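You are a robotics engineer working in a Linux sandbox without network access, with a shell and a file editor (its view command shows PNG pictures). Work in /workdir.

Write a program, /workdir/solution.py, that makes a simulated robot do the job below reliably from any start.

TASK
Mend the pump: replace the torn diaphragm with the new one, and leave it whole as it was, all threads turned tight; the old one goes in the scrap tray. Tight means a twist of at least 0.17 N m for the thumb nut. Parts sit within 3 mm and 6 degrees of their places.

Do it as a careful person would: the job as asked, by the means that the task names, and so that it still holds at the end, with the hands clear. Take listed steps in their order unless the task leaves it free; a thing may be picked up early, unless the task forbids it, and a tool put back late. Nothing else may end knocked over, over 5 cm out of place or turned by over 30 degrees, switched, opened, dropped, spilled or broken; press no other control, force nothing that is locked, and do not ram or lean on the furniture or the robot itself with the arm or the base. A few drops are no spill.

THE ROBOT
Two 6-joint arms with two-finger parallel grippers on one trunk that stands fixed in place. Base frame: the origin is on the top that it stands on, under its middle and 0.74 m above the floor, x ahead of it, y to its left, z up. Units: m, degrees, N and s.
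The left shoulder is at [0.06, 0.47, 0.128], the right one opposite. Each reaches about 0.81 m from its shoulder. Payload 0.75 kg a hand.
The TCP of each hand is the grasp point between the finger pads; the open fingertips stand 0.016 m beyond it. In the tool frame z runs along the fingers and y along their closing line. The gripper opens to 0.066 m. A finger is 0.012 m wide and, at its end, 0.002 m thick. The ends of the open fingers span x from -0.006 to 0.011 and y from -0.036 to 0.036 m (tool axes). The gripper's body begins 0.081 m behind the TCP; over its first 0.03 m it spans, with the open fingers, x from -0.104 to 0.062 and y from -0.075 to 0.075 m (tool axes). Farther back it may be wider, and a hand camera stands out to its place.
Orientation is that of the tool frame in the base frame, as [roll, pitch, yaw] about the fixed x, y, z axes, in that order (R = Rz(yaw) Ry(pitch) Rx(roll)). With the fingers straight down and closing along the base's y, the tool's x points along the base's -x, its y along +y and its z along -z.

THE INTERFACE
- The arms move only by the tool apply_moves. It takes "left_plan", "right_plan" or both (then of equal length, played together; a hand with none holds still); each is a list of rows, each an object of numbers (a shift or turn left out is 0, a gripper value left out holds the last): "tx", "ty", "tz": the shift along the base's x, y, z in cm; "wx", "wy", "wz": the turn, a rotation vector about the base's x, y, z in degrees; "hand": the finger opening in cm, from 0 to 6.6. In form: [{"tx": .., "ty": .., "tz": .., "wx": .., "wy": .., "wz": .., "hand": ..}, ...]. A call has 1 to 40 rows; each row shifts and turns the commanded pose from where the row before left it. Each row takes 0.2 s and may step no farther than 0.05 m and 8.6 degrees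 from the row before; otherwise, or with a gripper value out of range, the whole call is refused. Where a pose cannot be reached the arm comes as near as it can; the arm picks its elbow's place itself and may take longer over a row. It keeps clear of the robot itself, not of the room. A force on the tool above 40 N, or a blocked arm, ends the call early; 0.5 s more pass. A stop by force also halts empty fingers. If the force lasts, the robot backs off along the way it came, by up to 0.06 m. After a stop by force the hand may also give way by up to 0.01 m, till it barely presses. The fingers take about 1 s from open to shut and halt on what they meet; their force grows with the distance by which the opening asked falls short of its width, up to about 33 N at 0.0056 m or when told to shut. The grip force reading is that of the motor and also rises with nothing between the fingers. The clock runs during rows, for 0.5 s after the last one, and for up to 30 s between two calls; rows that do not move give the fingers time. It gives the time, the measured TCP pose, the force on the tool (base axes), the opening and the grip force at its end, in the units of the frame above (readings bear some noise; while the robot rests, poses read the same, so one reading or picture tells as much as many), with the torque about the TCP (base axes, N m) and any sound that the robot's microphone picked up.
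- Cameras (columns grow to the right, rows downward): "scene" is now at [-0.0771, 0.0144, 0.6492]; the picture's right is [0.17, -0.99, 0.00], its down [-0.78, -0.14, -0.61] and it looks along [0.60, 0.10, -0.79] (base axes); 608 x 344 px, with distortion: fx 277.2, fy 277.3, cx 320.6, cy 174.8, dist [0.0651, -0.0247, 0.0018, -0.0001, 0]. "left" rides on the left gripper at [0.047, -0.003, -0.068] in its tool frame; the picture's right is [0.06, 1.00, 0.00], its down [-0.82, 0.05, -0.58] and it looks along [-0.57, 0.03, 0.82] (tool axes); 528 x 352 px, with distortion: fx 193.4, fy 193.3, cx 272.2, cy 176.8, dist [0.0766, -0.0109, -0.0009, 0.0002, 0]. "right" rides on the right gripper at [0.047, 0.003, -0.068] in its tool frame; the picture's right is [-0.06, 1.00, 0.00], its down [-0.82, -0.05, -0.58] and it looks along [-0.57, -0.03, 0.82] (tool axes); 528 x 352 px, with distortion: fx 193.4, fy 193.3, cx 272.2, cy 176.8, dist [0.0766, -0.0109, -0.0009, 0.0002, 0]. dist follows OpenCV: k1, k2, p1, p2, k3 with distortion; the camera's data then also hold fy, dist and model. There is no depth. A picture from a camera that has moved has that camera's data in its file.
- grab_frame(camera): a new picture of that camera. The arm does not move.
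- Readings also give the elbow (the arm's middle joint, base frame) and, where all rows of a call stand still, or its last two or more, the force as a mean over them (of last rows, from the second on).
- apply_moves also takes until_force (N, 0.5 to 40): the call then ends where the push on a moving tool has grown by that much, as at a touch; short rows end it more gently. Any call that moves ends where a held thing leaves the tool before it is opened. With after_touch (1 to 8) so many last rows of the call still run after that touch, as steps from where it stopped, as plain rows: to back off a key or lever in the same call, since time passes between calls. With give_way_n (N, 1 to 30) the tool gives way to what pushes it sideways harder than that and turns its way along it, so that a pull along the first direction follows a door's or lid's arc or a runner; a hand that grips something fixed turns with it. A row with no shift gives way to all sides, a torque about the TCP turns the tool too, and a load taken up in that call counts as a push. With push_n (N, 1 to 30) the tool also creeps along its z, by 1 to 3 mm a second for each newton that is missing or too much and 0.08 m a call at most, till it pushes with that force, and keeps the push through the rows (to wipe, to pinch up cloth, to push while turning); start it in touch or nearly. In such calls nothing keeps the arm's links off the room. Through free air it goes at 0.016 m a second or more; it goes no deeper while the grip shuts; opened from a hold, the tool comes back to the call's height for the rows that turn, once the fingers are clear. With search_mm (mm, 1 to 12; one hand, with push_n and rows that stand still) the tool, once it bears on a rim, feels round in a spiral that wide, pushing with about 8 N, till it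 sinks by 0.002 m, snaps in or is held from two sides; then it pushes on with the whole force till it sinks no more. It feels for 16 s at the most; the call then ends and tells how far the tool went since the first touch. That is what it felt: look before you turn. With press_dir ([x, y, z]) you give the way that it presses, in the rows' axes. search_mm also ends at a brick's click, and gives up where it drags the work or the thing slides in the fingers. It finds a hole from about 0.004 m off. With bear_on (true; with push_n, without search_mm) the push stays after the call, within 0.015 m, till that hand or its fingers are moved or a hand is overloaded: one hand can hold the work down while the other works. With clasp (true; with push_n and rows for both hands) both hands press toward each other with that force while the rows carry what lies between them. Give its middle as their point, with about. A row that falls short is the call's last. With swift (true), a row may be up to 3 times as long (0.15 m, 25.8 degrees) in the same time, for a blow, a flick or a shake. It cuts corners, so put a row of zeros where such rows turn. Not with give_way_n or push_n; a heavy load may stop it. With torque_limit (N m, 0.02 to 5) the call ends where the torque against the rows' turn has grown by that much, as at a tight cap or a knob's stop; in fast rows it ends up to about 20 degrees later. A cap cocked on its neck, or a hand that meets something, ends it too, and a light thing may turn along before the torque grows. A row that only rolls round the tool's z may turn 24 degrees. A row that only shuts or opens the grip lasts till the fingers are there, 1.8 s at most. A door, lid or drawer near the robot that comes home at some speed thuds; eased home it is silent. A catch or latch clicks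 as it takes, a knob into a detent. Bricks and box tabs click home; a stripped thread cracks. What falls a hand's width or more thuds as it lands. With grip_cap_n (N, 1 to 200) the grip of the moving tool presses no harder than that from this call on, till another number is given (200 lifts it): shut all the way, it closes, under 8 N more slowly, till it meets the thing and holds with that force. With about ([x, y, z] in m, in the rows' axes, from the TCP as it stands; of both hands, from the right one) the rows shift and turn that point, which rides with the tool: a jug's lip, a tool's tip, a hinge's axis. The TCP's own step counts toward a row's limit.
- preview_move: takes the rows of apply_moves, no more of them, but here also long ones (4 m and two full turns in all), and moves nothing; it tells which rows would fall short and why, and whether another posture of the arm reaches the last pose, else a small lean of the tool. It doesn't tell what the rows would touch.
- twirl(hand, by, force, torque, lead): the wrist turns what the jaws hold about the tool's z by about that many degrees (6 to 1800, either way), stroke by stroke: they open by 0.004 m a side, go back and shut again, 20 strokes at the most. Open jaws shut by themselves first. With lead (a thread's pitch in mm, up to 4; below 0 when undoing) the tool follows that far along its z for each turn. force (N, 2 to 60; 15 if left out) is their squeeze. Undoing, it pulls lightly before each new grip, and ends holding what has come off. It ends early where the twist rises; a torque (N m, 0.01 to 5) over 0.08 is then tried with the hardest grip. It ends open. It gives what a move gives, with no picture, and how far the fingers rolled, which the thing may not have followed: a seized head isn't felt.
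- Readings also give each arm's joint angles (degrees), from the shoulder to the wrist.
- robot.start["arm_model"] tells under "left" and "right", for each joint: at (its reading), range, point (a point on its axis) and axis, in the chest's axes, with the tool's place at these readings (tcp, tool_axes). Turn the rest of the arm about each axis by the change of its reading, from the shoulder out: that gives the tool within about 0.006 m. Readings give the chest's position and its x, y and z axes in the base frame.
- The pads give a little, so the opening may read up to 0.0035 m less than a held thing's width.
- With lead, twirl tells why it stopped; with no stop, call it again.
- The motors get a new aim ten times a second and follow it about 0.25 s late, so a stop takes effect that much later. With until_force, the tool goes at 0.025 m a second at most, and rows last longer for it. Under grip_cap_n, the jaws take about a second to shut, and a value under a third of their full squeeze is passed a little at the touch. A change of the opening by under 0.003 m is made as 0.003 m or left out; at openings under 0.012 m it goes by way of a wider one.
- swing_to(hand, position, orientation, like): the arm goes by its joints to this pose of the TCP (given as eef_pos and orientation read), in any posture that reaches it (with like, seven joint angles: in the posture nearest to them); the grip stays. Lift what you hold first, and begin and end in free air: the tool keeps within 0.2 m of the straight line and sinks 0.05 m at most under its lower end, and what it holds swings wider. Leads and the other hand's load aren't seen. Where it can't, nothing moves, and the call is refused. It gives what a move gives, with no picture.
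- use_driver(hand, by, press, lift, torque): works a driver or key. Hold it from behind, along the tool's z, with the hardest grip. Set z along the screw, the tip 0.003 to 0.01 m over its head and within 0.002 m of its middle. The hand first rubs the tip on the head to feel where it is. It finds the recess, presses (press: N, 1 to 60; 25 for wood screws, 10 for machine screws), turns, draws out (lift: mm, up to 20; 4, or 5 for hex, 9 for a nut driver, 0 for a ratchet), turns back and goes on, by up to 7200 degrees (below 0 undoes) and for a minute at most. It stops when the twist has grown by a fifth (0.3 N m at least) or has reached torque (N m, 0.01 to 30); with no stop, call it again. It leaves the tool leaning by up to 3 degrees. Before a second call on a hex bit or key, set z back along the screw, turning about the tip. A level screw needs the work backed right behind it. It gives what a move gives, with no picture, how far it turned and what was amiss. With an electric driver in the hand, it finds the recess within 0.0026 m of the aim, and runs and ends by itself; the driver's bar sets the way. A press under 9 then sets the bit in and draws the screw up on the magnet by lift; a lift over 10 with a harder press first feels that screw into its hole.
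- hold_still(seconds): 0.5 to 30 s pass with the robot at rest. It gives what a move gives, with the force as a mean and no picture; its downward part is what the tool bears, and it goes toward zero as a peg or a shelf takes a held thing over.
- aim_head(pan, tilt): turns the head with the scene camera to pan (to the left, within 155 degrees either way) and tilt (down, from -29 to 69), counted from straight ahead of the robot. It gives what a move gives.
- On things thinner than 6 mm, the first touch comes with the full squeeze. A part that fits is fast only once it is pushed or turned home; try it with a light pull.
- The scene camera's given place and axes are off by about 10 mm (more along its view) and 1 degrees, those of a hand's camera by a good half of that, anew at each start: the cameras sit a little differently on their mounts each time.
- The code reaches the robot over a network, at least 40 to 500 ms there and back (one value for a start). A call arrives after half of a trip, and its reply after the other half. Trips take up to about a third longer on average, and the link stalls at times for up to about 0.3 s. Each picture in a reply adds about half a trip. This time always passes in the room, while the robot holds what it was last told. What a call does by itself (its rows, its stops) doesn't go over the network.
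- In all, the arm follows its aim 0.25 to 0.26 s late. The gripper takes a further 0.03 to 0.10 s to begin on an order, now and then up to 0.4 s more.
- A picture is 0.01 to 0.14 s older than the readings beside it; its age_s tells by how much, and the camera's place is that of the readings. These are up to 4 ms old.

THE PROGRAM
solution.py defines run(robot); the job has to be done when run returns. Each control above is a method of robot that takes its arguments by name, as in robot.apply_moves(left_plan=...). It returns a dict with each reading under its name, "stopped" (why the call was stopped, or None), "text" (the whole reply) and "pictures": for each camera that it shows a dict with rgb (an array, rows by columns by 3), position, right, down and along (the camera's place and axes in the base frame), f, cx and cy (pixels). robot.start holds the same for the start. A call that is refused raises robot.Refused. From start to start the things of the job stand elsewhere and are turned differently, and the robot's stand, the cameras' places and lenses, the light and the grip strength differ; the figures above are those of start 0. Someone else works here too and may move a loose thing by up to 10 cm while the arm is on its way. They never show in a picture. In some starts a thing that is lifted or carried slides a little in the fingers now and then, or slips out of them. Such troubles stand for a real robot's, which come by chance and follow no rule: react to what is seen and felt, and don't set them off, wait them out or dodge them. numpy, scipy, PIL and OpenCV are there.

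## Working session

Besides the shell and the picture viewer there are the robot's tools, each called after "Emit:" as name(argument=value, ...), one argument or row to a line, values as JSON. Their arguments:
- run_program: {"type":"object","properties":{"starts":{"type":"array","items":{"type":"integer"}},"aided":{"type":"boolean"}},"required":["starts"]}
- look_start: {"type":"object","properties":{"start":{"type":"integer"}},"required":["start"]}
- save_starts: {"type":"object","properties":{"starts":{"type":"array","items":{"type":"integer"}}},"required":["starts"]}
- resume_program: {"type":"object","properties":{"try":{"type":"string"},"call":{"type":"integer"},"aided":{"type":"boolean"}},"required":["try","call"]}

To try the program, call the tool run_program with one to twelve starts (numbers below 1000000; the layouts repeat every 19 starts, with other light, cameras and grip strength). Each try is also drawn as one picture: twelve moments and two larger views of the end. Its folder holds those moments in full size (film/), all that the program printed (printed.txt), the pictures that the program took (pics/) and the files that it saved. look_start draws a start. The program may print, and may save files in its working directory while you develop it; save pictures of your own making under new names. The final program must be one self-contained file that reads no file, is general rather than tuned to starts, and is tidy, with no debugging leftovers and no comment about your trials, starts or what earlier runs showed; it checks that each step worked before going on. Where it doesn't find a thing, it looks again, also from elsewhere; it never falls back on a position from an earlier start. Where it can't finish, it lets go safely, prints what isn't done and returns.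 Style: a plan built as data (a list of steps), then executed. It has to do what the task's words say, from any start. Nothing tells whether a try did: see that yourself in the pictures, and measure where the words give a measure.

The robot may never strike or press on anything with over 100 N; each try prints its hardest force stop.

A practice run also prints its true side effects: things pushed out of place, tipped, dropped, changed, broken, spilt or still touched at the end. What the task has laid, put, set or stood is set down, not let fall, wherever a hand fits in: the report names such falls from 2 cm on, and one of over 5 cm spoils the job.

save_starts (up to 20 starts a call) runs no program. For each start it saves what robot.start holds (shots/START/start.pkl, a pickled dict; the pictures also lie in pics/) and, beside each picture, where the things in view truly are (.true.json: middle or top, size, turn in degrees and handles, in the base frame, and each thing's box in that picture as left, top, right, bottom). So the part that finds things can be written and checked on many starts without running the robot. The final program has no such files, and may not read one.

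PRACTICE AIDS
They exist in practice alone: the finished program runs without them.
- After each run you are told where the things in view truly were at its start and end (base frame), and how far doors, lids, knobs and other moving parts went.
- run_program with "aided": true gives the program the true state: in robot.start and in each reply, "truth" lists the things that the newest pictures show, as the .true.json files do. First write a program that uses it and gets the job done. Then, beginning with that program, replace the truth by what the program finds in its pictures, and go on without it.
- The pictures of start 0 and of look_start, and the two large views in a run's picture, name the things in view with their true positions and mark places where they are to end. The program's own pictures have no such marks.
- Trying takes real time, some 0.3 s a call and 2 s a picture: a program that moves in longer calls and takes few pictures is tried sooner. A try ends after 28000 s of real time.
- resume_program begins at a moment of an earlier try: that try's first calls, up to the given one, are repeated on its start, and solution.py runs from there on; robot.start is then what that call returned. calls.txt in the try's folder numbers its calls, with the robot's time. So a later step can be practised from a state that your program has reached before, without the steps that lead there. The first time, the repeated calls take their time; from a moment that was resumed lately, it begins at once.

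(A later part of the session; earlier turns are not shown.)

```bash
cd /workdir && cat src/c_edges.py src/d_parts.py; cat dev/tail.py dev/off.py dev/rec.py dev/ed.py
```

```text
# ---------------------------------------------------------------- edge models

class Shape:
    """Boxes, cylinders and flat marks, with the points on their edges that a camera may see."""

    def __init__(self, *members):
        self.boxes, self.cylinders, self.flanks, self.edges = [], [], [], np.zeros((0, 14))
        for shape, offset in members:
            self.boxes += [(centre + offset, half) for centre, half in shape.boxes]
            self.cylinders += [(centre + offset, *rest) for centre, *rest in shape.cylinders]
            self.flanks += [(centre + offset, *rest) for centre, *rest in shape.flanks]
            self.edges = np.vstack([self.edges, shape.edges + np.r_[offset, np.zeros(11)]])

    def add_edge(self, points, along, face_a, face_b, rounding=0.0, crease=True):
        columns = [np.broadcast_to(c, (len(points), np.shape(c)[-1]))
                   for c in (points, along, face_a, face_b, [rounding, crease])]
        self.edges = np.vstack([self.edges, np.hstack(columns)])
        return self

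    def box(self, half_x, half_y, foot, top, counts, rounding=0.0, edges="tbv", creases="tbv"):
        """Edges are t(op), b(ottom) and v(ertical); those without a crease show only in outline."""
        centre, half = UP * (foot + top) / 2, np.array([half_x, half_y, (top - foot) / 2])
        self.boxes.append((centre, half))
        for a, side_b, side_c in product(range(3), (-1, 1), (-1, 1)):
            face_b, face_c = side_b * AXES[(a + 1) % 3], side_c * AXES[(a + 2) % 3]
            sort = "v" if a == 2 else "t" if (face_b + face_c)[2] > 0 else "b"
            if sort in edges:
                shares = np.linspace(-1, 1, counts[a] + 2)[1:-1, None]
                points = centre + (face_b + face_c) * (half - rounding) + shares * AXES[a] * half
                self.add_edge(points, AXES[a], face_b, face_c, rounding, sort in creases)
        return self

    def ring(self, centre, radius, count, face=UP, rim=False):
        outward = at(0, circle(1, count))
        return self.add_edge(centre + radius * outward, np.cross(UP, outward), face, outward if rim else face)

    def cylinder(self, centre, radius, half, axis=2, rim=0, flank=0):
        centre = np.array(centre, float)
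        self.cylinders.append((centre, radius, half, axis))
        if flank:
            self.flanks.append((centre, radius, half, flank))
        for face in (UP, -UP) if rim else ():
            self.ring(centre + face * half, radius, rim, face, True)
        return self

    def line(self, a, b, count, face=UP):
        along = np.subtract(b, a)
        return self.add_edge(np.linspace(a, b, count + 2)[1:-1], along / np.linalg.norm(along), face, face)

    def solids(self):
        """Centre, half size and rounding of boxes that enclose the shape."""
        return [(centre, half, 0.0) for centre, half in self.boxes] + [
            (centre, np.where(AXES[axis], max(half - 0.4 * radius, 0), 0), radius)
            for centre, radius, half, axis in self.cylinders]

    def outline(self, eye):
        """Points and directions of the edges that face the eye."""
        points, along, face_a, face_b, rounding, crease = np.split(self.edges, [3, 6, 9, 12, 13], 1)
        sight = eye - points
        sees_a, sees_b = (sight * face_a).sum(1) > 0, (sight * face_b).sum(1) > 0
        outward = np.cross(along, sight)
        outward *= np.sign((outward * (face_a + face_b)).sum(1))[:, None]
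        outward /= np.linalg.norm(outward, axis=1)[:, None] + 1e-12
        both = sees_a & sees_b
        shown = (sees_a ^ sees_b) | (both & (crease[:, 0] > 0))
        points = [(points + rounding * np.where(both[:, None], (face_a + face_b) * 0.707, outward))[shown]]
        along = [along[shown]]
        for centre, radius, half, count in self.flanks:
            toward = (eye - centre) * (1 - UP)
            near = radius / (np.linalg.norm(toward) + 1e-9)
            for side in (-1, 1) if near < 0.66 else ():
                touch = near * (near * toward + side * np.sqrt(1 - near ** 2) * np.cross(UP, toward))
                points.append(centre + touch + np.linspace(-half, half, count + 2)[1:-1, None] * UP)
                along.append(np.tile(UP, (count, 1)))
        return np.vstack(points), np.vstack(along)

    def hides(self, eye, points, grow=-0.0004):
        """Which of the points lie in or behind this shape, seen from the eye."""
        ray = points - eye
        ray = np.where(np.abs(ray) < 1e-9, 1e-9, ray)
        end, hidden = 1 - 0.0012 / np.linalg.norm(ray, axis=1), np.zeros(len(points), bool)
        for centre, half in self.boxes:
            a, b = (centre - half - grow - eye) / ray, (centre + half + grow - eye) / ray
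            enter, leave = np.minimum(a, b).max(1), np.maximum(a, b).min(1)
            hidden |= (enter < leave) & (enter < end) & (leave > 0)
        for centre, radius, half, axis in self.cylinders:
            flat, offset = 1 - AXES[axis], eye - centre
            square, mixed = ray ** 2 @ flat, ray @ (offset * flat)
            root = np.sqrt(np.maximum(mixed ** 2 - square * (offset ** 2 @ flat - (radius + grow) ** 2), 0))
            a, b = (-half - grow - offset[axis]) / ray[:, axis], (half + grow - offset[axis]) / ray[:, axis]
            enter = np.maximum((-mixed - root) / square, np.minimum(a, b))
            leave = np.minimum((-mixed + root) / square, np.maximum(a, b))
            hidden |= (enter < leave) & (enter < end) & (leave > 0)
        return hidden


def visible_edges(view, shape, pose, covers):
    """Points, pixels and pixel normals of the edges of a shape at a pose in the camera's frame."""
    eye = inv(pose)[:3, 3]
    points, along = shape.outline(eye)
    seen = carry(pose, points)
    pixels = view.project(seen)
    tangent = view.project(carry(pose, points + 1e-4 * along)) - pixels
    length = np.linalg.norm(tangent, axis=1)
    keep = (seen[:, 2] > 0.015) & (pixels > 3).all(1) & (pixels < (view.width - 4, view.height - 4)).all(1)
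    keep &= (length * seen[:, 2] > 0.25e-4 * view.picture["f"]) & ~shape.hides(eye, points)
    for cover, cover_pose in covers:
        keep &= ~cover.hides(inv(cover_pose)[:3, 3], carry(inv(cover_pose), seen), 0.0005)
    keep[keep] = view.mask[tuple(np.rint(pixels[keep]).astype(int).T[::-1])] == 0
    return points[keep], pixels[keep], tangent[keep, ::-1] * (1, -1) / length[keep, None]


def nearest_edges(image, pixels, normals, reach):
    """Along each normal, the offset and strength of the likeliest edge in the picture."""
    steps = np.arange(-reach - 1.5, reach + 1.51, 0.5)
    lines = pixels[:, None] + steps[:, None] * normals[:, None]
    profile = sum(cv2.remap(image, (lines + k * normals[:, None, ::-1] * (1, -1)).astype(np.float32), None,
                            cv2.INTER_CUBIC, borderMode=cv2.BORDER_REPLICATE) for k in (-1, 0, 1)) / 3
    slope = np.linalg.norm(profile[:, 2:] - profile[:, :-2], axis=2)
    left, middle, right, steps = slope[:, :-2], slope[:, 1:-1], slope[:, 2:], steps[2:-2]
    score = ((middle >= left) & (middle > right)) * np.sqrt(middle) * np.exp(-0.5 * (steps / (0.8 * reach)) ** 2)
    pick = np.arange(len(pixels)), score.argmax(1)
    curve = np.minimum(left[pick] - 2 * middle[pick] + right[pick], -1e-6)
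    offsets = steps[pick[1]] + 0.5 * np.clip(0.5 * (left[pick] - right[pick]) / curve, -1, 1)
    return offsets, middle[pick] * (score[pick] > 0)


def slopes(function, size):
    """Jacobian at zero."""
    value = function(np.zeros(size))
    return np.stack([(function(step) - value) * 1e5 for step in np.eye(size) * 1e-5], -1)


Fit = namedtuple("Fit", "quality pose information")


def fit_edges(view, shape, pose, guess, spread, reaches, covers):
    """Move a shape from a pose on to the picture's edges, held by a guess with its covariance."""
    hold = np.linalg.inv(spread)
    for reach in reaches:
        points, pixels, normals = visible_edges(view, shape, pose, covers)
        if len(points) < 20:
            return Fit(0.0, pose, None)
        offsets, strengths = nearest_edges(view.image, pixels, normals, reach)
        moves = slopes(lambda step: (view.project(carry(pose @ twist(step), points)) * normals).sum(1), 6)
        step, strayed = np.zeros(6), untwist(inv(guess) @ pose)
        for scale in (0.9, 0.5, 0.3, 0.3):
            misses = (offsets - moves @ step) / max(scale * reach, 0.4)
            weighted = moves.T * ramp(strengths, 2, 12) / (1 + misses ** 2) ** 2
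            step = np.linalg.solve(weighted @ moves + hold, weighted @ offsets - hold @ strayed)
        pose = pose @ twist(step)
    return Fit(np.mean((np.abs(offsets - moves @ step) < 0.8) & (strengths > 4)), pose, weighted @ moves)


def measure(view, shape, guess, spread, covers=(), pinned=None, tries=16, reach=8, enough=0.9):
    """The best fit from several starts; pinned points are known to show near where the guess has them."""
    scatter = spread
    if pinned is not None:
        moves = slopes(lambda step: view.project(carry(guess @ twist(step), pinned)).ravel(), 6)
        scatter = np.linalg.inv(np.linalg.inv(spread) + moves.T @ moves / 2.0 ** 2)
    chance, best = np.random.default_rng(0), Fit(0.0, guess, None)
    for attempt in range(tries):
        start = guess @ twist(np.linalg.cholesky(scatter) @ chance.normal(size=6) * (attempt > 1))
        reaches = [r for r in (24, 16, 11, 8, 6, 4, 3, 2, 1.5, 1.5) if r <= (reach if attempt % 2 else reach / 2)]
        best = max(best, fit_edges(view, shape, start, guess, spread, reaches, covers), key=lambda fit: fit.quality)
        if attempt and best.quality > enough - 0.02 * min(attempt, 8):
            break
    return best


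# ---------------------------------------------------------------- the things
# Each thing's frame has its origin under its middle. The pump's x runs along the arrow on its head.

STUD, STUD_TIP = 0.0185, 0.149
DIAPHRAGM_SEAT, HEAD_SEAT = UP * 0.098, UP * 0.110
NUT_SEATS = [np.array([side * STUD, side * STUD, 0.138]) for side in (-1, 1)]
THREAD_LENGTH, THREAD_TURNS, NUT_TOP = 0.005, 6.25, 0.017
DISCS = circle(0.0107, 4)


def stand_shape():
    shape = Shape().box(0.0745, 0.0545, 0, 0.012, (30, 22, 2), 0.001, edges="tb")
    shape.box(0.04, 0.0295, 0.012, 0.036, (16, 12, 4), 0.002, creases="b")
    shape.cylinder((0, 0, 0.055), 0.017, 0.019, flank=8)
    shape.box(0.024, 0.024, 0.074, 0.098, (12, 12, 5), 0.0015, creases="")
    for x, y, _ in NUT_SEATS:
        shape.cylinder((x, y, 0.123), 0.0025, 0.025, flank=12)
    return shape


def diaphragm_shape():
    shape = Shape().box(0.027, 0.027, 0.0107, 0.012, (14, 14, 1), edges="tb", creases="b")
    shape.box(0.027, 0.027, 0, 0.0107, (10, 10, 2), edges="bv", creases="")
    for centre in at(0.012, DISCS):
        shape.ring(centre, 0.004, 12)
    return shape


def head_shape():
    shape = Shape().box(0.027, 0.027, 0, 0.028, (14, 14, 7), creases="t")
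    for side in (-1, 1):
        shape.cylinder((side * 0.038, 0, 0.014), 0.006, 0.011, axis=0)
        shape.ring((side * STUD, side * STUD, 0.028), 0.0033, 12)
        arrow = at(0.028, [(-0.0122, 0), (-0.0122, 0.002), (0.0025, 0.002), (0.0025, 0.0057), (0.0128, 0)])
        for a, b, count in zip(arrow, arrow[1:], (1, 6, 1, 4)):
            shape.line(a * (1, side, 1), b * (1, side, 1), count)
    return shape


def nut_shape():
    shape = Shape().cylinder((0, 0, 0.0109), 0.012, 0.0051, rim=32, flank=4)
    shape.cylinder((0, 0, 0.003), 0.006, 0.003, rim=14, flank=2)
    return shape.ring(UP * NUT_TOP, 0.00265, 12).ring(UP * 0, 0.00265, 12, -UP)


def tray_shape():
    end, side = (Shape().box(*half, 0, 0.03, (0, 0, 0), edges="") for half in ((0.002, 0.06), (0.075, 0.002)))
    return Shape(*((wall, s * offset) for wall, offset in ((end, AXES[0] * 0.073), (side, AXES[1] * 0.058))
                   for s in (-1, 1)))


def arrow_cues(top):
    shaft = at(top, [(-0.009, 0), (-0.004, 0), (0.001, 0), (0.005, 0), (0.008, 0)])
    return [Cue("shade", shaft, at(top, border(0.012, 0.011, 3)[::2]), 0.1, 0.9),
            Cue("shade", at(top, [(0.004, 0.003), (0.004, -0.003)]),
                at(top, [(-0.007, 0.004), (-0.007, -0.004)]), -0.5, 0.6)]


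def square_cues(top):
    inside = at(top, border(0.023, 0.023, 4))
    return [Cue("ground", at(top, border(0.034, 0.034, 4)), inside, 0.2, 0.9), Cue("dark", inside, None, -0.3, 0.8)]


def disc_cues():
    plain = at(0.012, border(0.02, 0.02, 2), circle(0.015, 8)[1::2])
    return [Cue("shade", at(0.012, [disc]), plain, 0.1, 0.6) for disc in DISCS]


def on_leaflet(across, heights):
    return np.array([(x, -0.0965 + 0.137 * z / 0.265, z) for x in across for z in heights])


def leaflet_cues():
    across, upward = np.linspace(-0.19, 0.19, 9), (0.04, 0.09, 0.14, 0.19, 0.24)
    return [Cue("white", on_leaflet(across, upward), None, 0.05, 0.7),
            Cue("green", at(0, np.c_[across, np.full(9, -0.112)]), on_leaflet(across, [0.012]), -0.2, 1),
            Cue("green", at(0, border(0.228, 0.115, 6)), at(0, border(0.195, 0.082, 6)), 0, 0.7),
            Cue("white", on_leaflet(across, [0.252]), on_leaflet(across, [0.285]), -0.3, 0.8)] + [
        Cue("white", on_leaflet([s * 0.198], upward), on_leaflet([s * 0.225], upward), -0.4, 0.9) for s in (-1, 1)]


def sample(view, pose, points):
    """Log colours of the picture at points of a thing whose pose is in the camera's frame."""
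    pixels = view.project(carry(pose, points))[None].astype(np.float32)
    return np.log(cv2.remap(view.image, pixels, None, cv2.INTER_LINEAR, borderMode=cv2.BORDER_REPLICATE)[0] + 8)


def arrow_shown(view, pose):
    """How clearly the head's arrow points along x."""
    wings = at(0.028, [(0.0038, 0.0033), (0.0038, -0.0033), (-0.011, 0.0012), (-0.011, -0.0012)])
    return sample(view, pose, wings).mean()


def holes_shown(view, pose):
    """How clearly the diaphragm's holes lie on the diagonal of the studs."""
    total = 0
    for x, y, _ in NUT_SEATS:
        around = np.median(sample(view, pose, at(0.012, circle(0.0052, 12, (x, y)))), axis=0)
        inside = sample(view, pose, at(0.012, circle(0.001, 4, (x, y)), circle(0.0024, 12, (x, y))))
        total += np.linalg.norm(inside - around, axis=1).mean()
    return total


def bore_shown(view, pose):
    """How clearly the nut's bore shows in whichever end faces the camera."""
    eye = inv(pose)[:3, 3]
    height = NUT_TOP * (eye[2] > 0)
    if abs(eye[2] - height) < 0.25 * np.linalg.norm(eye):
        return 0
    around = np.median(sample(view, pose, at(height, circle(0.0045, 12))).mean(1))
    return ramp(around - sample(view, pose, at(height, circle(0.0012, 6))).mean(), 0.1, 0.9)


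def nut_cues():
    return [Cue("yellow", at(0.012, circle(0.007, 8)), at(0.012, circle(0.02, 12)), 0.1, 0.9),
            Cue("metal", at(NUT_TOP, circle(0.006, 8)), at(NUT_TOP, circle(0.018, 12)), -0.1, 0.5)]


# yaws: tried by the search; alike: turns that only `mark` tells apart; same: turns that change nothing;
# grasps: the hand's yaws on it; tilts: the ways in which it can lie;
# middle: the height in it that the pads take; depth: how far that is beyond the TCP.
Kind = namedtuple("Kind", "shape cues yaws alike mark same grasps tilts width opening middle depth")
ANY_YAW = range(0, 360, 30)
NUT = Kind(nut_shape(), nut_cues(), [0], [0], bore_shown, ANY_YAW, ANY_YAW, [0, 45, 90, 180],
           0.023, 0.042, 0.011, 0.009)
DIAPHRAGM = Kind(diaphragm_shape(), disc_cues() + square_cues(0.012), range(0, 90, 10), [0, 90], holes_shown,
                 [0, 180], [0, 90, 180, 270], [0], 0.054, 0.066, 0.006, 0.013)
HEAD = Kind(head_shape(), arrow_cues(0.028) + square_cues(0.028), range(0, 360, 10), [0, 180], arrow_shown,
            [0], [0, 180], [0], 0.054, 0.066, 0.014, 0.013)
STAND, TRAY, TRAY_FLOOR = stand_shape(), tray_shape(), 0.004
PUMP_CUES = arrow_cues(0.138) + [
    Cue("metal", at(0.1545, circle(0.008, 8, seat[:2])), at(0.138, circle(0.004, 4, seat[:2] * (1, -1))), 0, 0.9)
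    for seat in NUT_SEATS] + [
    Cue("white", at(0.012, border(0.066, 0.046, 4)), None, 0, 0.8),
    Cue("green", at(0.012, border(0.088, 0.068, 4)), None, 0.1, 0.9),
    Cue("blue", at(0.036, border(0.033, 0.023, 4)), None, 0, 0.5)]
TRAY_CUES = [Cue("red", at(0.03, border(0.07, 0.055, 5)), None, 0.1, 1),
             Cue("red", at(0.03, border(0.072, 0.057, 8)), at(0.03, border(0.079, 0.064, 8)), 0, 1)]


def facing(kind, view, pose):
    """Of the turns that leave a thing's outline the same, the one that its marks speak for."""
    return max((upright(UP * 0, yaw) for yaw in kind.alike), key=lambda turned: kind.mark(view, pose @ turned))


def heights(kind, pose):
    return carry(pose, kind.shape.edges[:, :3])[:, 2]


def lying(kind, place, yaw=0.0, tilt=0.0):
    """The pose of a thing that is tipped toward a yaw and touches the ground, with its middle over a place."""
    tipped = pitched(tilt) @ frame(-UP * kind.middle)
    return upright(place, yaw) @ shifted(tipped, -UP * heights(kind, tipped).min())


def likeliest_lie(views, place):
    """The pose of a nut near a place on the ground, by its silhouette and its bore in several views."""
    lies = [lying(NUT, place, yaw, tilt) for tilt in NUT.tilts for yaw in (range(0, 360, 15) if tilt % 180 else [0])]
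    step, scores, poses = 0.0008, np.r_[0.05, np.zeros(len(lies) - 1)], lies
    wide, narrow = (level_grid(place[:2], cells, step, place[2] + NUT.middle) for cells in (42, 28))
    for view in views:
        yellow, shown = top_view([view], "yellow", wide)
        eye, areas, poses = view.place[:3, 3], [], []
        beyond = eye + 1.5 * (narrow.reshape(-1, 3) - eye)
        for lie in lies:
            figure = NUT.shape.hides(carry(inv(lie), eye), carry(inv(lie), beyond), 0).reshape(narrow.shape[:2])
            match = cv2.matchTemplate(shown * (2 * yellow - 1), figure.astype(np.float32), cv2.TM_CCORR)
            _, area, _, cell = cv2.minMaxLoc(match)
            areas.append(area * step ** 2)
            poses.append(shifted(lie, np.r_[np.subtract(cell, 14) * step, 0]))
        bores = np.array([bore_shown(view, inv(view.place) @ pose) for pose in poses])
        scores += (np.array(areas) / max(*areas, 300e-6) + 0.2 * bores) * shown[24:-24, 24:-24].mean() ** 4
    return poses[scores.argmax()]


def tilt_of(kind, pose):
    """The way of lying that is nearest to a pose."""
    return min(kind.tilts, key=lambda tilt: abs(tilt - lean_of(pose)))


class Thing:
    """A part of the pump: on a seat there, in a hand, loose at a pose, or astray since it was at that pose."""

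    def __init__(self, name, kind, home):
        self.name, self.kind, self.home = name, kind, home
        self.place(seat=home)

    def place(self, pose=None, seat=None, laid=False, astray=False):
        """Note where it has got to. What is laid is known to stand upright on level ground."""
        self.pose, self.seat, self.laid, self.astray, self.views = pose, seat, laid, astray, []

# ---- development only
import pickle as _pickle, time as _time, functools as _ft, os as _os
np.set_printoptions(precision=1, suppress=True, linewidth=220)
_T={}; _LOG=[]; _OUT=[]; _FITS=[]
_MM=np.r_[[1e3]*3,[57.3]*3]
def _say(*a): _OUT.append('%4d '%len(_LOG)+' '.join(str(x) for x in a))
class _Rec:
    def __init__(s,robot): s._r=robot; s.start=robot.start; s.Refused=robot.Refused
    def __getattr__(s,name):
        def call(**kw):
            t=_time.time()
            try: r=getattr(s._r,name)(**kw); _T[name]=_T.get(name,0)+_time.time()-t
            except s.Refused as e:
                _LOG.append((name,kw,str(e))); raise
            _LOG.append((name,kw,r))
            if r.get('stopped'): _say('   STOPPED',name,r['stopped'])
            extra=[l for l in r['text'].split('\n') if 'sound' in l.lower() or 'heard' in l.lower()]
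            if extra: _say('   SOUND',extra)
            return r
        return call
def _wrap(cls,name,after=None,before=None):
    f=getattr(cls,name) if cls else globals()[name]
    @_ft.wraps(f)
    def g(*a,**k):
        if before: before(*a,**k)
        r=f(*a,**k)
        if after: after(r,*a,**k)
        return r
    setattr(cls,name,g) if cls else globals().__setitem__(name,g)
def _nm(x): return getattr(x,'name',None) or getattr(x,'side',None) or ''
def _p(P): return 'None' if P is None else '%s y%.1f l%.1f'%(P[:3,3]*1e3,yaw_of(P),lean_of(P))
def _F(arm):
    r=_LOG[-1][2]; return 'F%s'%np.array(r[arm.side+'_force'])
def _truth(name):
    for n,k,r in _LOG[::-1]:
        if n=='grab_frame': return [(t['centre'],t['yaw'],t['tilt']) for t in r.get('truth') or [] if t['name']==name]
for _n in 'take_up take_off fetch lay_down scrap fit undo run_down tighten sight measure_pump survey recover set_down check_seat shut_on see_tray'.split():
    _wrap(Job,_n,before=lambda s,*a,_n=_n,**k:_say('>',_n,*[_nm(x) for x in a if _nm(x)]))
_wrap(Job,'find',before=lambda s,t:t.astray and _say('> find',t.name,_p(t.pose)))
def _m(r,view,shape,guess,spread,*a,**k):
    _say('      fit#%d q%.2f'%(len(_FITS),r.quality),untwist(inv(guess)@r.pose)*_MM); _FITS.append((view,shape,r,a[0] if a else ()) if _os.environ.get('REPLAY') else None)
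_wrap(None,'measure',_m)
_wrap(None,'search',lambda r,*a,**k:_say('      search',*['%.2f %s'%(s,_p(P)) for s,P in r[:2]]))
_wrap(None,'covered',lambda r,v,c,*a:_say('    covered',c,'%.3f'%r))
_wrap(None,'likeliest_lie',lambda r,v,p:_say('      lie',len(v),_p(r)))
_wrap(None,'best_route',lambda r,arm,*a:_say('    route',arm.side,r and [(arm.chain.pose(q)[:3,3]*1e3).round() for q in r]))
_wrap(Arm,'settle',lambda r,a,P,*x:_say('    settle',apart(a.pose,P)*_MM))
_wrap(Arm,'lower',lambda r,a,P:_say('    lower',apart(a.pose,P)*_MM,_F(a)))
_wrap(Arm,'roll',lambda r,a,by,**k:_say('    roll %.0f'%a.rolled,'Mz',_LOG[-1][2][a.side+'_torque'][2],_F(a),'gap',a.gap,r) if a.gap<0.03 else None)
_wrap(Arm,'twist',lambda r,a:_say('    twist %.3f'%r))
_wrap(Arm,'see_grip',lambda r,a,v:_say('    grip',untwist(a.grip@DOWNWARD)*_MM,'gap',a.gap,'square',a.holds_square,'world',_p(a.pose@a.grip)))
_wrap(Job,'track',lambda r,s,a,t,v,**k:_say('    track',t.name,r and _p(t.pose),r and [round(float(t.kind.mark(v,r.pose@upright((0,0,0),k))),2) for k in t.kind.alike]))
_wrap(Job,'see_seated',lambda r,s,t,v:_say('    seated',t.name,r,None if t.seat is None else t.seat*1e3))
_wrap(Job,'measure_pump',lambda r,s:_say('    pump',_p(s.pump),np.degrees(s.fitter.calibration.state[:6]),s.fitter.calibration.state[6:12]*_MM))
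import copy as _copy
_SNAPS={}; _JOB=[]; _AK=('command','way','grip','grip_seen','finger_quality')
def _snap(job):
    return _copy.deepcopy(dict(arms=[dict(cal={k:getattr(a.calibration,k) for k in ('state','spread','anchors','nominal_mount')},fr=vars(a.friction),load=a.load and a.load.name,
        **{k:getattr(a,k) for k in _AK+('joints','gap')},resting=a in job.resting) for a in job.arms],
        things=[{k:v for k,v in vars(t).items() if k not in ('kind','views')} for t in job.things],fitter=job.fitter and job.fitter.side,**{k:getattr(job,k) for k in ('pump','tray','leaflet')}))
def _restore(job,s,live=False):
    s=_copy.deepcopy(s)
    for t,d in zip(job.things,s['things']): vars(t).update(d); t.views=[]
    job.resting.clear()
    for a,d in zip(job.arms,s['arms']):
        vars(a.calibration).update(d['cal']); vars(a.friction).update(d['fr']); a.load=next((t for t in job.things if t.name==d['load']),None)
        for k in _AK+(() if live else ('joints','gap')): setattr(a,k,d.get(k))
        if d['resting']: job.resting.add(a)
    job.fitter=next((a for a in job.arms if a.side==s['fitter']),None)
    for k in ('pump','tray','leaflet'): setattr(job,k,s[k])
_wrap(Job,'__init__',lambda r,s,*a:_JOB.append(s))
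_wrap(Arm,'look',lambda r,a:_SNAPS.__setitem__(('look',len(_LOG)),_snap(_JOB[-1])))
_wrap(None,'carry_out',before=lambda job,step,**k:(_say('STEP',step.words),_SNAPS.__setitem__(('step',len(_LOG)),_snap(job))))
_print=print
def print(*a,**k): _say('!!',*a); _print('[%d]'%len(_LOG),*a,**k)
_run=run
def run(robot):
    t=_time.time()
    try: _run(_Rec(robot))
    finally:
        if not _os.environ.get('REPLAY'):
            open('trace.txt','w').write('\n'.join(_OUT)+'\n'); _pickle.dump((robot.start,_LOG),open('rec.pkl','wb')); _pickle.dump((_SNAPS,_JOB[-1].free),open('snaps.pkl','wb'))
        _print('calls',len(_LOG),'real %.0f s'%(_time.time()-t),{k:round(v) for k,v in _T.items()},'cpu %.0f'%_time.process_time())
# offline access to a run's pictures with the present code
import os,pickle,numpy as np,cv2; os.environ['REPLAY']='1'
exec(compile(open('/workdir/dev/pump.py').read()+open('/workdir/dev/tail.py').read(),'sol','exec'))
class Run:
    def __init__(s,run):
        d=f'/workdir/runs/{run}/'; s.start,s.L=pickle.load(open(d+'rec.pkl','rb')); s.snaps,s.free=pickle.load(open(d+'snaps.pkl','rb')); s.Refused=KeyError
        s.job=Job(s); s.job.free=s.free; s.looks=sorted(n for k,n in s.snaps if k=='look')
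    def grab_frame(s,camera): return s.L[s.n-1][2]
    def at(s,n):
        s.n=n; _restore(s.job,s.snaps['look',n]); arm=s.job.arms[s.L[n-1][1]['camera']=='right']; return arm,arm.look()
    def truth(s,name): return [t for t in s.L[s.n-1][2].get('truth') or [] if name in t['name']]
def draw(view,shape,pose,covers=(),z=4,img=None,col=(255,0,255)):
    img=cv2.resize(view.picture['rgb'][...,::-1],None,fx=z,fy=z,interpolation=cv2.INTER_CUBIC) if img is None else img
    for p in visible_edges(view,shape,pose,covers)[1]: cv2.circle(img,tuple(np.rint((p+.5)*z-.5).astype(int).tolist()),1,col,-1)
    return img
def crop(img,c,r,z=4):
    x,y=np.rint(np.array(c)*z).astype(int); return cv2.getRectSubPix(img,(2*r*z,2*r*z),(float(x),float(y)))
def grid(ims,cols,name):
    ims=ims+[ims[0]*0]*(-len(ims)%cols); cv2.imwrite('/workdir/pics/'+name,np.vstack([np.hstack(ims[i:i+cols]) for i in range(0,len(ims),cols)]))
def flush():
    _print('\n'.join(_OUT)); _OUT.clear()
print=_print
import pickle,sys,numpy as np
from scipy.spatial.transform import Rotation as Rot
np.set_printoptions(precision=1,suppress=True,linewidth=220)
def load(run): return pickle.load(open(f'/workdir/runs/{run}/rec.pkl','rb'))
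if __name__=='__main__':
    st,L=load(sys.argv[1]); a,b=int(sys.argv[2]),int(sys.argv[3]); side='left'
    for i,(n,k,r) in enumerate(L):
        side='left' if 'left_plan' in k or k.get('hand')=='left' or k.get('camera')=='left' else 'right' if 'right_plan' in k or k.get('hand')=='right' or k.get('camera')=='right' else side
        if a<=i+1<=b:
            rows=k.get(side+'_plan'); s=''
            if rows: s='%2d rows %s %s'%(len(rows),np.array([sum(x.get(c,0) for x in rows)*m for c,m in (('tx',10),('ty',10),('tz',10),('wz',1))]),rows[-1].get('hand',''))
            if n=='grab_frame': print(i+1,'picture',k); continue
            if isinstance(r,str): print(i+1,n,s,'REFUSED',r); continue
            print(i+1,n[:5],side[0],s,{x:y for x,y in k.items() if x in('grip_cap_n','torque_limit','until_force')} or '','t%.0f'%r['time_s'],np.array(r[side+'_eef_pos'])*1e3,'F',np.array(r[side+'_force']),'Mz',r[side+'_torque'][2],'gap',r[side+'_finger_gap'],r[side+'_gripper_force'],(r['stopped'] or '')[:60])
def sub(f,a,b,n=1):
    import glob; f=glob.glob('/workdir/src/%s_*.py'%f)[0] if len(f)==1 else f
    s=open(f).read(); assert s.count(a)==n,(f,a,s.count(a)); open(f,'w').write(s.replace(a,b))
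```

```bash
cd /workdir && for s in 0 1 3 13 17 23; do echo == $s; cat runs/030_start$s/printed.txt | cut -c1-200; done; ls runs/030_start0
```

```text
== 0
[131] take the first nut off: the left arm was stopped: stopped in row 3 (left hand): the force on the tool passed its limit at 41 N (the readings are from after the stop); the commanded pose is now t
[232] take the second nut off: the second nut does not show where it was laid
[265] take the second nut off: the second nut does not show where it was laid
[897] tighten the second nut: the second nut is not tight yet
[1017] The pump is mended.
calls 1017 real 1240 s {'aim_head': 9, 'grab_frame': 53, 'swing_to': 6, 'apply_moves': 795, 'hold_still': 331} cpu 46
== 1
[790] tighten the first nut: the first nut is not tight yet
[917] tighten the first nut: the first nut is not tight yet
[1114] tighten the second nut: the second nut is not tight yet
[1234] The pump is mended.
calls 1234 real 1533 s {'aim_head': 8, 'grab_frame': 56, 'swing_to': 7, 'apply_moves': 917, 'hold_still': 496} cpu 48
== 3
[338] put the torn diaphragm in the scrap tray: the left arm has no clear way
[339] put the torn diaphragm in the scrap tray: the left arm has no clear way
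[340] put the torn diaphragm in the scrap tray: the left arm has no clear way
[341] put the torn diaphragm in the scrap tray: the left arm has no clear way
[342] put the torn diaphragm in the scrap tray: the left arm has no clear way
[343] put the torn diaphragm in the scrap tray: the left arm has no clear way
[344] put the torn diaphragm in the scrap tray: the left arm has no clear way
[345] put the torn diaphragm in the scrap tray: the left arm has no clear way
[346] put the torn diaphragm in the scrap tray: the left arm has no clear way
[348] take the hands clear: the left arm has no clear way
[349] take the hands clear: the left arm has no clear way
[350] take the hands clear: the left arm has no clear way
[351] take the hands clear: the left arm has no clear way
[352] take the hands clear: the left arm has no clear way
[353] take the hands clear: the left arm has no clear way
[354] take the hands clear: the left arm has no clear way
[355] take the hands clear: the left arm has no clear way
[356] take the hands clear: the left arm has no clear way
[356] Not done: put the torn diaphragm in the scrap tray; fit the new diaphragm; put the head back; put the first nut on and run it down; put the second nut on and run it down; tighten the first nut; 
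calls 356 real 471 s {'aim_head': 8, 'grab_frame': 21, 'swing_to': 1, 'apply_moves': 367, 'hold_still': 7} cpu 62
== 13
[430] put the head back: the head does not go down to its seat
[816] tighten the first nut: the first nut is not tight yet
[1068] tighten the second nut: the second nut is not tight yet
[1189] The pump is mended.
calls 1189 real 1437 s {'aim_head': 8, 'grab_frame': 51, 'swing_to': 6, 'apply_moves': 883, 'hold_still': 442} cpu 45
== 17
[331] fit the new diaphragm: the new diaphragm does not lie as it did
[465] put the head back: the head does not go down to its seat
[492] put the head back: the head does not go down to its seat
[873] tighten the first nut: the first nut is not tight yet
[1007] tighten the first nut: the first nut is not tight yet
[1138] tighten the first nut: the first nut is not tight yet
[1371] tighten the second nut: the second nut is not tight yet
[1491] The pump is mended.
calls 1491 real 1936 s {'aim_head': 9, 'grab_frame': 65, 'swing_to': 9, 'apply_moves': 1100, 'hold_still': 700} cpu 52
== 23
[255] take the head off: there is no clear place for the head
[297] put the torn diaphragm in the scrap tray: the torn diaphragm slipped out of the fingers
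[348] put the torn diaphragm in the scrap tray: the torn diaphragm does not lie as it did
[379] fit the new diaphragm: the right arm has no clear way
[382] fit the new diaphragm: the right arm has no clear way
[385] fit the new diaphragm: the right arm has no clear way
[388] fit the new diaphragm: the right arm has no clear way
[391] fit the new diaphragm: the right arm has no clear way
[394] fit the new diaphragm: the right arm has no clear way
[397] fit the new diaphragm: the right arm has no clear way
[400] fit the new diaphragm: the right arm has no clear way
[403] fit the new diaphragm: the right arm has no clear way
[406] Not done: fit the new diaphragm; put the head back; put the first nut on and run it down; put the second nut on and run it down; tighten the first nut; tighten the second nut; take the hands cle
calls 406 real 559 s {'aim_head': 8, 'grab_frame': 34, 'swing_to': 2, 'apply_moves': 417, 'hold_still': 7} cpu 87
calls.txt
film
film.png
pics
printed.txt
rec.pkl
snaps.pkl
solution.py
trace.txt
```

```bash
cd /workdir && awk '/STEP put the first nut on/,0' runs/030_start1/trace.txt | grep -v 'fit#' | cut -c1-170 | head -330
```

```text
 437 STEP put the first nut on and run it down
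 437 > run_down first nut
 437 > fit first nut
 437 > fetch first nut left
 437 > take_up first nut left
 437 > sight left first nut
 437     route left [array([156.,  91., 210.]), array([320., 184., 210.]), array([320., 184., 109.])]
 441       search 1.01 [339.2 129.4   0. ] y0.0 l0.0 1.01 [384.2 258.4   0. ] y0.0 l0.0
 441     track first nut [339.  129.3  -0.2] y0.0 l0.0 [0.85]
 441     route left [array([348., 133.,  64.])]
 444     track first nut [338.8 129.6  -0.3] y0.0 l0.0 [1.0]
 445     settle [ 0.9 -0.1 -0.5 -0.2 -0.1  0.1]
 450     lower [ 0.4  1.6 -0.6  0.3  0.3  0.1] F[-2.   1.5  1.6]
 453     settle [-0.2 -0.1 -1.2  0.1  0.1 -0.3]
 454     track first nut [338.8 129.7  -0.1] y-0.0 l0.0 [1.0]
 454 > shut_on left first nut
 457     grip [ 2.9  0.  18.8  0.  -0.1 -0. ] gap 0.0227 square True world [339.8 128.8  38.5] y-60.4 l0.5
 457     route left [array([349., 131., 210.]), array([156.,  63., 210.]), array([156.,  63., 188.])]
 461     grip [ 2.8  0.  18.9  0.  -0.2 -0. ] gap 0.0227 square True world [143.7  66.  169.3] y-76.0 l0.5
 468     settle [ 0.3  0.4 -1.6 -0.2 -0.1  0.1]
 469     grip [ 2.9  0.1 18.9  0.  -0.3 -0. ] gap 0.0227 square True world [145.2  65.2 152.2] y-75.7 l0.6
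 473     settle [ 0.  -0.4  0.5 -0.1 -0.2 -0.1]
 476     lower [-0.4  1.   0.5  0.2  0.1  0.1] F[-2.9 11.2 -1.5]
 477     lower [-0.3  0.4  3.9 -0.5 -0.1  0.1] F[-0.5 -2.8 13.7]
 478     grip [ 2.5 -0.  18.1  0.  -0.5 -0. ] gap 0.0224 square True world [144.5  64.5 144.4] y-75.7 l0.9
 480 > check_seat first nut
 481     seated first nut True [-18.5 -18.5 142.4]
 481     route left [array([156.,  64., 210.]), array([156.,  64., 210.]), array([155.,  66., 190.])]
 487     settle [ 0.1 -0.2  1.3  0.  -0.4 -0.1]
 493     lower [ 0.4  1.1  0.8 -0.2 -0.2  0.2] F[ 0.  -0.5  1.7]
 494     settle [ 0.5 -0.1 -0.4 -0.3 -0.1  0.2]
 494 > shut_on left first nut
 497     roll -140 Mz 0.03 F[-0.8 -1.4  5. ] gap 0.0227 True
 502     settle [ 0.1 -0.6  0.5 -0.   0.  -0.1]
 502 > shut_on left first nut
 505     roll -140 Mz 0.01 F[ 0.9 -1.5  4.6] gap 0.0232 True
 511     settle [-0.5 -0.3  0.5  0.   0.1  0.2]
 511 > shut_on left first nut
 514     roll -140 Mz 0.03 F[ 0.7 -3.3 -0.7] gap 0.0224 True
 517     settle [ 0.1  0.  -0.2  0.1  0.1  0.2]
 517 > shut_on left first nut
 520     roll -140 Mz 0.05 F[-1.1  3.3  5.2] gap 0.0232 True
 522     settle [-0.2 -0.4 -0.1  0.   0.1  0.2]
 522 > shut_on left first nut
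 525     roll -140 Mz 0.04 F[ 0.4 -0.4  3.4] gap 0.0235 True
 527     settle [ 0.3 -0.4 -1.  -0.   0.1  0.3]
 527 > shut_on left first nut
 530     roll -140 Mz 0.04 F[-0.2 -0.9  3.1] gap 0.0224 True
 533     settle [-0.4  0.2  0.9 -0.2 -0.  -0.1]
 533 > shut_on left first nut
 536     roll -140 Mz 0.03 F[-1.5  3.2  6.3] gap 0.0232 True
 539     settle [ 0.  -0.4  0.  -0.   0.  -0.2]
 539 > shut_on left first nut
 542    STOPPED apply_moves stopped in row 12 (left hand): the torque grew by the amount asked; the commanded pose is now the measured one
 542     roll -90 Mz -0.06 F[0.1 1.1 0.4] gap 0.0227 False
 544 > check_seat first nut
 545     seated first nut True [-18.5 -18.5 139.1]
 546 STEP put the second nut on and run it down
 546 > run_down second nut
 546 > fit second nut
 546 > fetch second nut left
 546 > take_up second nut left
 546 > sight left second nut
 546     route left [array([340., 295., 109.])]
 548       search 1.01 [382.4 256.9   0. ] y0.0 l0.0 0.07 [247.4 277.9   0. ] y0.0 l0.0
 548     track second nut [381.3 258.5  -0.1] y0.0 l0.0 [0.87]
 548     route left [array([389., 265.,  64.])]
 551     track second nut [381.1 258.3  -0.3] y-0.0 l0.0 [1.0]
 552     settle [ 0.7 -0.4 -0.2  0.2  0.2  0.1]
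 557     lower [-0.9  0.2  0.4  0.2  0.2 -0. ] F[ 0.5 -0.6  1.9]
 560     settle [ 0.2  0.2 -0.9 -0.  -0.1  0.1]
 561     track second nut [380.9 258.3  -0.2] y-0.0 l0.0 [1.0]
 561 > shut_on left second nut
 564     grip [ 2.6 -0.  19.  -0.   0.2  0. ] gap 0.0224 square True world [382.4 257.1  40. ] y-29.9 l0.4
 564     route left [array([390., 263., 210.]), array([157., 116., 210.]), array([157., 116., 188.])]
 568     grip [ 2.4 -0.1 19.  -0.  -0.1  0. ] gap 0.0224 square True world [144.6 118.2 169.5] y-76.0 l0.3
 574     settle [-0.   0.2 -0.2  0.1  0.  -0.1]
 575     grip [ 2.5 -0.1 18.9  0.  -0.2  0. ] gap 0.0224 square True world [145.5 117.6 153.4] y-75.9 l0.4
 575     settle [-0.   0.4 -0.2  0.   0.  -0.1]
 578     lower [ 0.2 -1.2  6.1 -0.3 -0.1  0.1] F[-0.4  1.6 10.5]
 580     grip [ 2.3 -0.  19.   0.1  0.1  0. ] gap 0.0224 square True world [145.8 115.4 155. ] y-75.8 l0.4
 581     settle [ 0.1 -0.2  0.7 -0.   0.   0. ]
 584     lower [-0.2 -0.3  0.8  0.2 -0.2  0.1] F[-1.6  1.  12.3]
 588     lower [-0.2 -1.2  0.7 -0.7 -0.4  0.2] F[-0.3 -0.1 11.3]
 589     grip [ 3.1  0.1 16.  -0.  -0.   0. ] gap 0.0224 square True world [145.2 116.6 143.3] y-75.6 l1.1
 591 > check_seat second nut
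 592     seated second nut True [ 18.5  18.5 142.3]
 592     route left [array([156., 114., 210.]), array([156., 114., 210.]), array([156., 118., 190.])]
 599     settle [-0.4 -0.2 -0.6  0.3  0.   0.1]
 605     lower [ 0.4  0.3 -1.8  0.3 -0.   0.1] F[ 1.1 -5.4  0.7]
 607     settle [-0.3 -0.1  0.6 -0.4 -0.2 -0. ]
 607 > shut_on left second nut
 610     roll -139 Mz 0.03 F[1.2 0.7 7.8] gap 0.0224 True
 612     settle [-0.3  0.5 -0.  -0.2 -0.2  0. ]
 612 > shut_on left second nut
 615     roll -139 Mz 0.03 F[-0.8 -1.2  2.6] gap 0.023 True
 622     settle [ 0.2 -0.3  1.2  0.3 -0.  -0. ]
 622 > shut_on left second nut
 625     roll -140 Mz 0.05 F[-0.7  2.4  5.4] gap 0.0235 True
 629     settle [-0.2 -0.5  0.3  0.2  0.1  0. ]
 629 > shut_on left second nut
 632     roll -140 Mz 0.03 F[-0.5  1.1  5.8] gap 0.0224 True
 639     settle [-0.1 -0.5  1.2 -0.   0.   0. ]
 639 > shut_on left second nut
 642     roll -140 Mz -0.01 F[0.3 0.6 3.8] gap 0.0232 True
 644     settle [-0.4 -0.5  1.2  0.1 -0.1  0. ]
 644 > shut_on left second nut
 647     roll -139 Mz 0.04 F[ 0.2 -1.7  4.1] gap 0.0235 True
 651     settle [-0.5 -0.1  0.4  0.2 -0.   0.3]
 651 > shut_on left second nut
 654     roll -139 Mz 0.07 F[ 2.  -3.6  0.6] gap 0.0224 True
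 658     settle [ 0.2 -0.5 -0.  -0.3 -0.2 -0.1]
 658 > shut_on left second nut
 661    STOPPED apply_moves stopped in row 12 (left hand): the torque grew by the amount asked; the commanded pose is now the measured one
 661     roll -85 Mz -0.12 F[3.9 4.1 3.2] gap 0.0221 False
 663 > check_seat second nut
 664     seated second nut True [ 18.5  18.5 139.2]
 665 STEP tighten the first nut
 665 > tighten first nut
 665     route left [array([161., 122., 210.]), array([157.,  64., 210.]), array([157.,  64., 190.])]
 671     settle [-0.3  0.8 -0.5  0.3 -0.1  0.1]
 676     lower [ 0.4 -0.8 -1.   0.  -0.  -0.2] F[ 1.3 -2.1  1.8]
 679     settle [-0.3 -0.4  0.2 -0.3  0.1 -0. ]
 683     twist 0.013
 683 > shut_on left first nut
 685     roll 21 Mz 0.19 F[-2.6  2.7 -0.5] gap 0.0218 True
 688     twist 0.110
 689     roll 19 Mz 0.16 F[-1.3  2.7 -0.1] gap 0.0218 True
 692     twist 0.100
 693     roll 18 Mz 0.19 F[-1.6  1.4  0.1] gap 0.0218 True
 696     twist 0.107
 697     roll 16 Mz 0.22 F[-2.1  2.  -0.1] gap 0.0218 True
 700     twist 0.137
 701     roll 15 Mz 0.23 F[-2.1  2.1 -0.1] gap 0.0218 True
 704     twist 0.150
 705     roll 14 Mz 0.21 F[-2.   1.3 -0.2] gap 0.0218 True
 708     twist 0.157
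 709     roll 13 Mz 0.32 F[-2.2  2.5  0.5] gap 0.0218 True
 712     twist 0.157
 713     roll 12 Mz 0.27 F[-2.   1.4  0.9] gap 0.0218 True
 716     twist 0.173
 717     roll 10 Mz 0.3 F[-2.9  1.9 -0.8] gap 0.0218 True
 720     twist 0.167
 721     roll 10 Mz 0.31 F[-2.   2.3 -0.5] gap 0.0218 True
 724     twist 0.190
 725     roll 9 Mz 0.32 F[-2.4  1.9  0.1] gap 0.0218 True
 728     twist 0.173
 729     roll 8 Mz 0.23 F[-1.6  2.2 -0.2] gap 0.0218 True
 732     twist 0.147
 733     roll 7 Mz 0.35 F[-2.   2.  -0.4] gap 0.0218 True
 736     twist 0.177
 737     roll 6 Mz 0.22 F[-2.1  2.5  0.9] gap 0.0218 True
 740     twist 0.140
 741     roll 5 Mz 0.33 F[-1.2 -1.4  0.5] gap 0.0218 True
 744     twist 0.217
 745     roll 5 Mz 0.18 F[-1.8  3.5 -0.5] gap 0.0218 True
 748     twist 0.193
 749     roll 4 Mz 0.32 F[-2.   2.5  0.7] gap 0.0218 True
 752     twist 0.190
 753     roll 3 Mz 0.24 F[-2.9  1.8  0.4] gap 0.0218 True
 756     twist 0.160
 757     roll 2 Mz 0.3 F[-3.2  1.6 -0.8] gap 0.0218 True
 760     twist 0.207
 761     roll 1 Mz 0.34 F[-3.1  2.5  0.2] gap 0.0218 True
 764     twist 0.200
 765     roll 1 Mz 0.23 F[-3.1  2.5 -0.1] gap 0.0218 True
 768     twist 0.177
 769     roll -0 Mz 0.34 F[-2.3  1.9 -0.3] gap 0.0218 True
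 772     twist 0.207
 773     roll -1 Mz 0.34 F[-2.8  1.8 -0.1] gap 0.0218 True
 776     twist 0.190
 777     roll -2 Mz 0.34 F[-1.6  2.1  0.7] gap 0.0218 True
 780     twist 0.200
 781 > run_down first nut
 781 > fit first nut
 783     settle [ 0.4 -0.3  1.1  0.2  0.2  0.1]
 783 > shut_on left first nut
 786    STOPPED apply_moves stopped in row 2 (left hand): the torque grew by the amount asked; the commanded pose is now the measured one
 786     roll 135 Mz -0.17 F[  0.3 -11.6  -0.4] gap 0.0224 False
 788 > check_seat first nut
 789     seated first nut True [-18.5 -18.5 138.9]
 790 !! tighten the first nut: the first nut is not tight yet
 790 > recover
 792 > tighten first nut
 792     route left [array([154.,  61., 210.]), array([154.,  61., 210.]), array([157.,  64., 190.])]
 798     settle [ 0.   0.4 -0.8  0.2  0.   0.2]
 803     lower [-0.  -0.1 -0.4 -0.2  0.2  0.3] F[ 0.5 -5.4  1.2]
 803     settle [-0.  -0.1 -0.4 -0.2  0.2  0.3]
 807     twist 0.020
 807 > shut_on left first nut
 809     roll 21 Mz 0.31 F[-0.4  2.2  0.5] gap 0.0227 True
 812     twist 0.180
 813     roll 20 Mz 0.29 F[-0.5  0.1 -0.9] gap 0.0227 True
 816     twist 0.207
 817     roll 19 Mz 0.32 F[-1.5 -0.2  0.1] gap 0.0227 True
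 820     twist 0.190
 821     roll 18 Mz 0.31 F[-2.7  0.7  0.7] gap 0.0227 True
 824     twist 0.203
 825     roll 17 Mz 0.3 F[-1.3 -1.4  2.6] gap 0.0227 True
 828     twist 0.183
 829     roll 17 Mz 0.15 F[-0.9  2.2  0.6] gap 0.0227 True
 832     twist 0.163
 833     roll 16 Mz 0.29 F[-1.7  1.1  0.1] gap 0.0227 True
 836     twist 0.207
 837     roll 15 Mz 0.31 F[-1.9 -1.4  2.3] gap 0.0227 True
 840     twist 0.190
 841     roll 14 Mz 0.34 F[-1.1 -0.7  3.4] gap 0.0227 True
 844     twist 0.187
 845     roll 14 Mz 0.29 F[-0.5  0.6 -0.7] gap 0.0227 True
 848     twist 0.207
 849     roll 13 Mz 0.31 F[-2.   0.6  1. ] gap 0.0227 True
 852     twist 0.200
 853     roll 12 Mz 0.3 F[-0.8 -1.2  4. ] gap 0.0227 True
 856     twist 0.180
 857     roll 11 Mz 0.3 F[-1.3 -0.1  0.3] gap 0.0227 True
 860     twist 0.190
 861     roll 10 Mz 0.32 F[-1.3  0.8  0.4] gap 0.0227 True
 864     twist 0.183
 865     roll 10 Mz 0.3 F[-0.7 -1.   3.8] gap 0.023 True
 868     twist 0.167
 869     roll 9 Mz 0.26 F[-3.2  1.3 -0.3] gap 0.023 True
 872     twist 0.180
 873     roll 8 Mz 0.27 F[-2.1  0.7  0.7] gap 0.023 True
 876     twist 0.180
 877     roll 7 Mz 0.28 F[-1.9 -1.6  2.7] gap 0.023 True
 880     twist 0.183
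 881     roll 6 Mz 0.26 F[-2.4  0.   0.4] gap 0.023 True
 884     twist 0.190
 885     roll 5 Mz 0.26 F[-0.5 -1.7  3.1] gap 0.023 True
 888     twist 0.183
 889     roll 5 Mz 0.23 F[-1.9  0.6 -0.5] gap 0.023 True
 892     twist 0.170
 893     roll 4 Mz 0.21 F[-0.7  1.3 -0.4] gap 0.0227 True
 896     twist 0.187
 897     roll 3 Mz 0.23 F[-0.5  0.7  0.9] gap 0.0227 True
 900     twist 0.170
 901     roll 2 Mz 0.23 F[-0.7 -2.5  5.1] gap 0.0227 True
 904     twist 0.150
 905 > run_down first nut
 905 > fit first nut
 910     settle [-0.3  0.3 -0.4  0.2  0.  -0.1]
 910 > shut_on left first nut
 913    STOPPED apply_moves stopped in row 3 (left hand): the torque grew by the amount asked; the commanded pose is now the measured one
 913     roll 124 Mz -0.04 F[-0.6 -1.1  1.4] gap 0.0232 False
 915 > check_seat first nut
 916     seated first nut True [-18.5 -18.5 138.8]
 917 !! tighten the first nut: the first nut is not tight yet
 917 > recover
 919 > tighten first nut
 919     route left [array([157.,  66., 210.]), array([157.,  65., 210.]), array([157.,  64., 190.])]
 926     settle [ 0.5  0.2 -2.1  0.2  0.1  0.1]
 931     lower [-0.2  0.5 -0.1 -0.3 -0.  -0. ] F[ 0.4 -0.9  2. ]
 931     settle [-0.2  0.5 -0.1 -0.3 -0.  -0. ]
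 935     twist 0.003
 935 > shut_on left first nut
 937     roll 21 Mz 0.4 F[-1.  -0.2 -0.5] gap 0.0221 True
 940     twist 0.243
 941     roll 20 Mz 0.32 F[-0.5 -2.1  0.2] gap 0.0221 True
 944     twist 0.247
 945     roll 19 Mz 0.34 F[-1.4  0.4 -0.3] gap 0.0221 True
 948     twist 0.217
 949     roll 19 Mz 0.31 F[-3.6 -0.2 -0.3] gap 0.0221 True
 952     twist 0.210
 953     roll 18 Mz 0.35 F[-1.5 -1.2  0. ] gap 0.0221 True
 956     twist 0.203
 957     roll 17 Mz 0.33 F[-1.7 -1.   0.4] gap 0.0221 True
 960     twist 0.223
 961     roll 16 Mz 0.36 F[-2.3  1.9  0.3] gap 0.0221 True
 964     twist 0.203
 965     roll 15 Mz 0.31 F[-2.7  3.1 -0.4] gap 0.0221 True
 968     twist 0.230
 969     roll 15 Mz 0.31 F[-1.1 -2.2  0. ] gap 0.0221 True
 972     twist 0.247
 973     roll 14 Mz 0.36 F[-1.3 -1.5  0.1] gap 0.0221 True
 976     twist 0.217
 977     roll 13 Mz 0.36 F[ 0.2 -3.6 -0.2] gap 0.0221 True
 980     twist 0.193
 981     roll 12 Mz 0.32 F[-0.9 -1.3 -0.5] gap 0.0221 True
 984     twist 0.237
 985     roll 11 Mz 0.41 F[-2.  -1.1  0.4] gap 0.0221 True
 988     twist 0.273
 990 > check_seat first nut
 991     seated first nut True [-18.5 -18.5 138. ]
 991 STEP tighten the second nut
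 991 > tighten second nut
 991     route left [array([157.,  64., 210.]), array([158., 117., 210.]), array([158., 117., 190.])]
 998     settle [ 0.3 -0.4 -0.6  0.1  0.1  0. ]
1003     lower [ 0.3  0.2 -1.  -0.1 -0.1 -0. ] F[ 0.  -0.8  2. ]
1003     settle [ 0.3  0.2 -1.  -0.1 -0.1 -0. ]
1007     twist -0.010
1007 > shut_on left second nut
1009     roll 21 Mz 0.24 F[ 0.8 -2.1 -0.1] gap 0.0227 True
1012     twist 0.137
1013     roll 19 Mz 0.25 F[-0.9 -1.2 -0.1] gap 0.0227 True
1016     twist 0.120
1017     roll 18 Mz 0.28 F[ 0.9 -2.   0.4] gap 0.0227 True
1020     twist 0.177
1021     roll 17 Mz 0.26 F[-1.9 -0.4  1.1] gap 0.0227 True
1024     twist 0.113
1025     roll 16 Mz 0.26 F[-1.5 -1.3  0.4] gap 0.0227 True
1028     twist 0.170
1029     roll 15 Mz 0.31 F[-0.9 -2.   3.8] gap 0.0227 True
1032     twist 0.180
1033     roll 14 Mz 0.27 F[-1.4 -1.5 -0.5] gap 0.0227 True
1036     twist 0.183
1037     roll 14 Mz 0.31 F[-1.6 -0.7 -0.4] gap 0.0227 True
1040     twist 0.167
1041     roll 13 Mz 0.29 F[-1.7  0.4 -0.9] gap 0.0227 True
1044     twist 0.190
1045     roll 12 Mz 0.28 F[-1.5  0.1 -0.2] gap 0.0227 True
1048     twist 0.147
1049     roll 11 Mz 0.34 F[ 0.1 -1.9 -0.6] gap 0.0227 True
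1052     twist 0.200
1053     roll 10 Mz 0.29 F[ 0.   0.1 -0.2] gap 0.0227 True
1056     twist 0.153
1057     roll 10 Mz 0.28 F[ 0.  -1.8  2.8] gap 0.0227 True
1060     twist 0.200
1061     roll 9 Mz 0.3 F[-1.5 -0.6  0.5] gap 0.0227 True
1064     twist 0.197
1065     roll 8 Mz 0.29 F[-1.3  0.9 -0.5] gap 0.0227 True
1068     twist 0.157
1069     roll 7 Mz 0.29 F[-1.8 -0.8 -0.2] gap 0.0227 True
1072     twist 0.167
1073     roll 7 Mz 0.27 F[-1.7  0.  -0.7] gap 0.0227 True
1076     twist 0.190
1077     roll 6 Mz 0.33 F[-0.6 -3.1 -0.1] gap 0.0227 True
1080     twist 0.197
1081     roll 5 Mz 0.32 F[-1.  -3.7  0.2] gap 0.0227 True
1084     twist 0.193
1085     roll 4 Mz 0.29 F[-0.5 -3.9 -0.1] gap 0.0227 True
```

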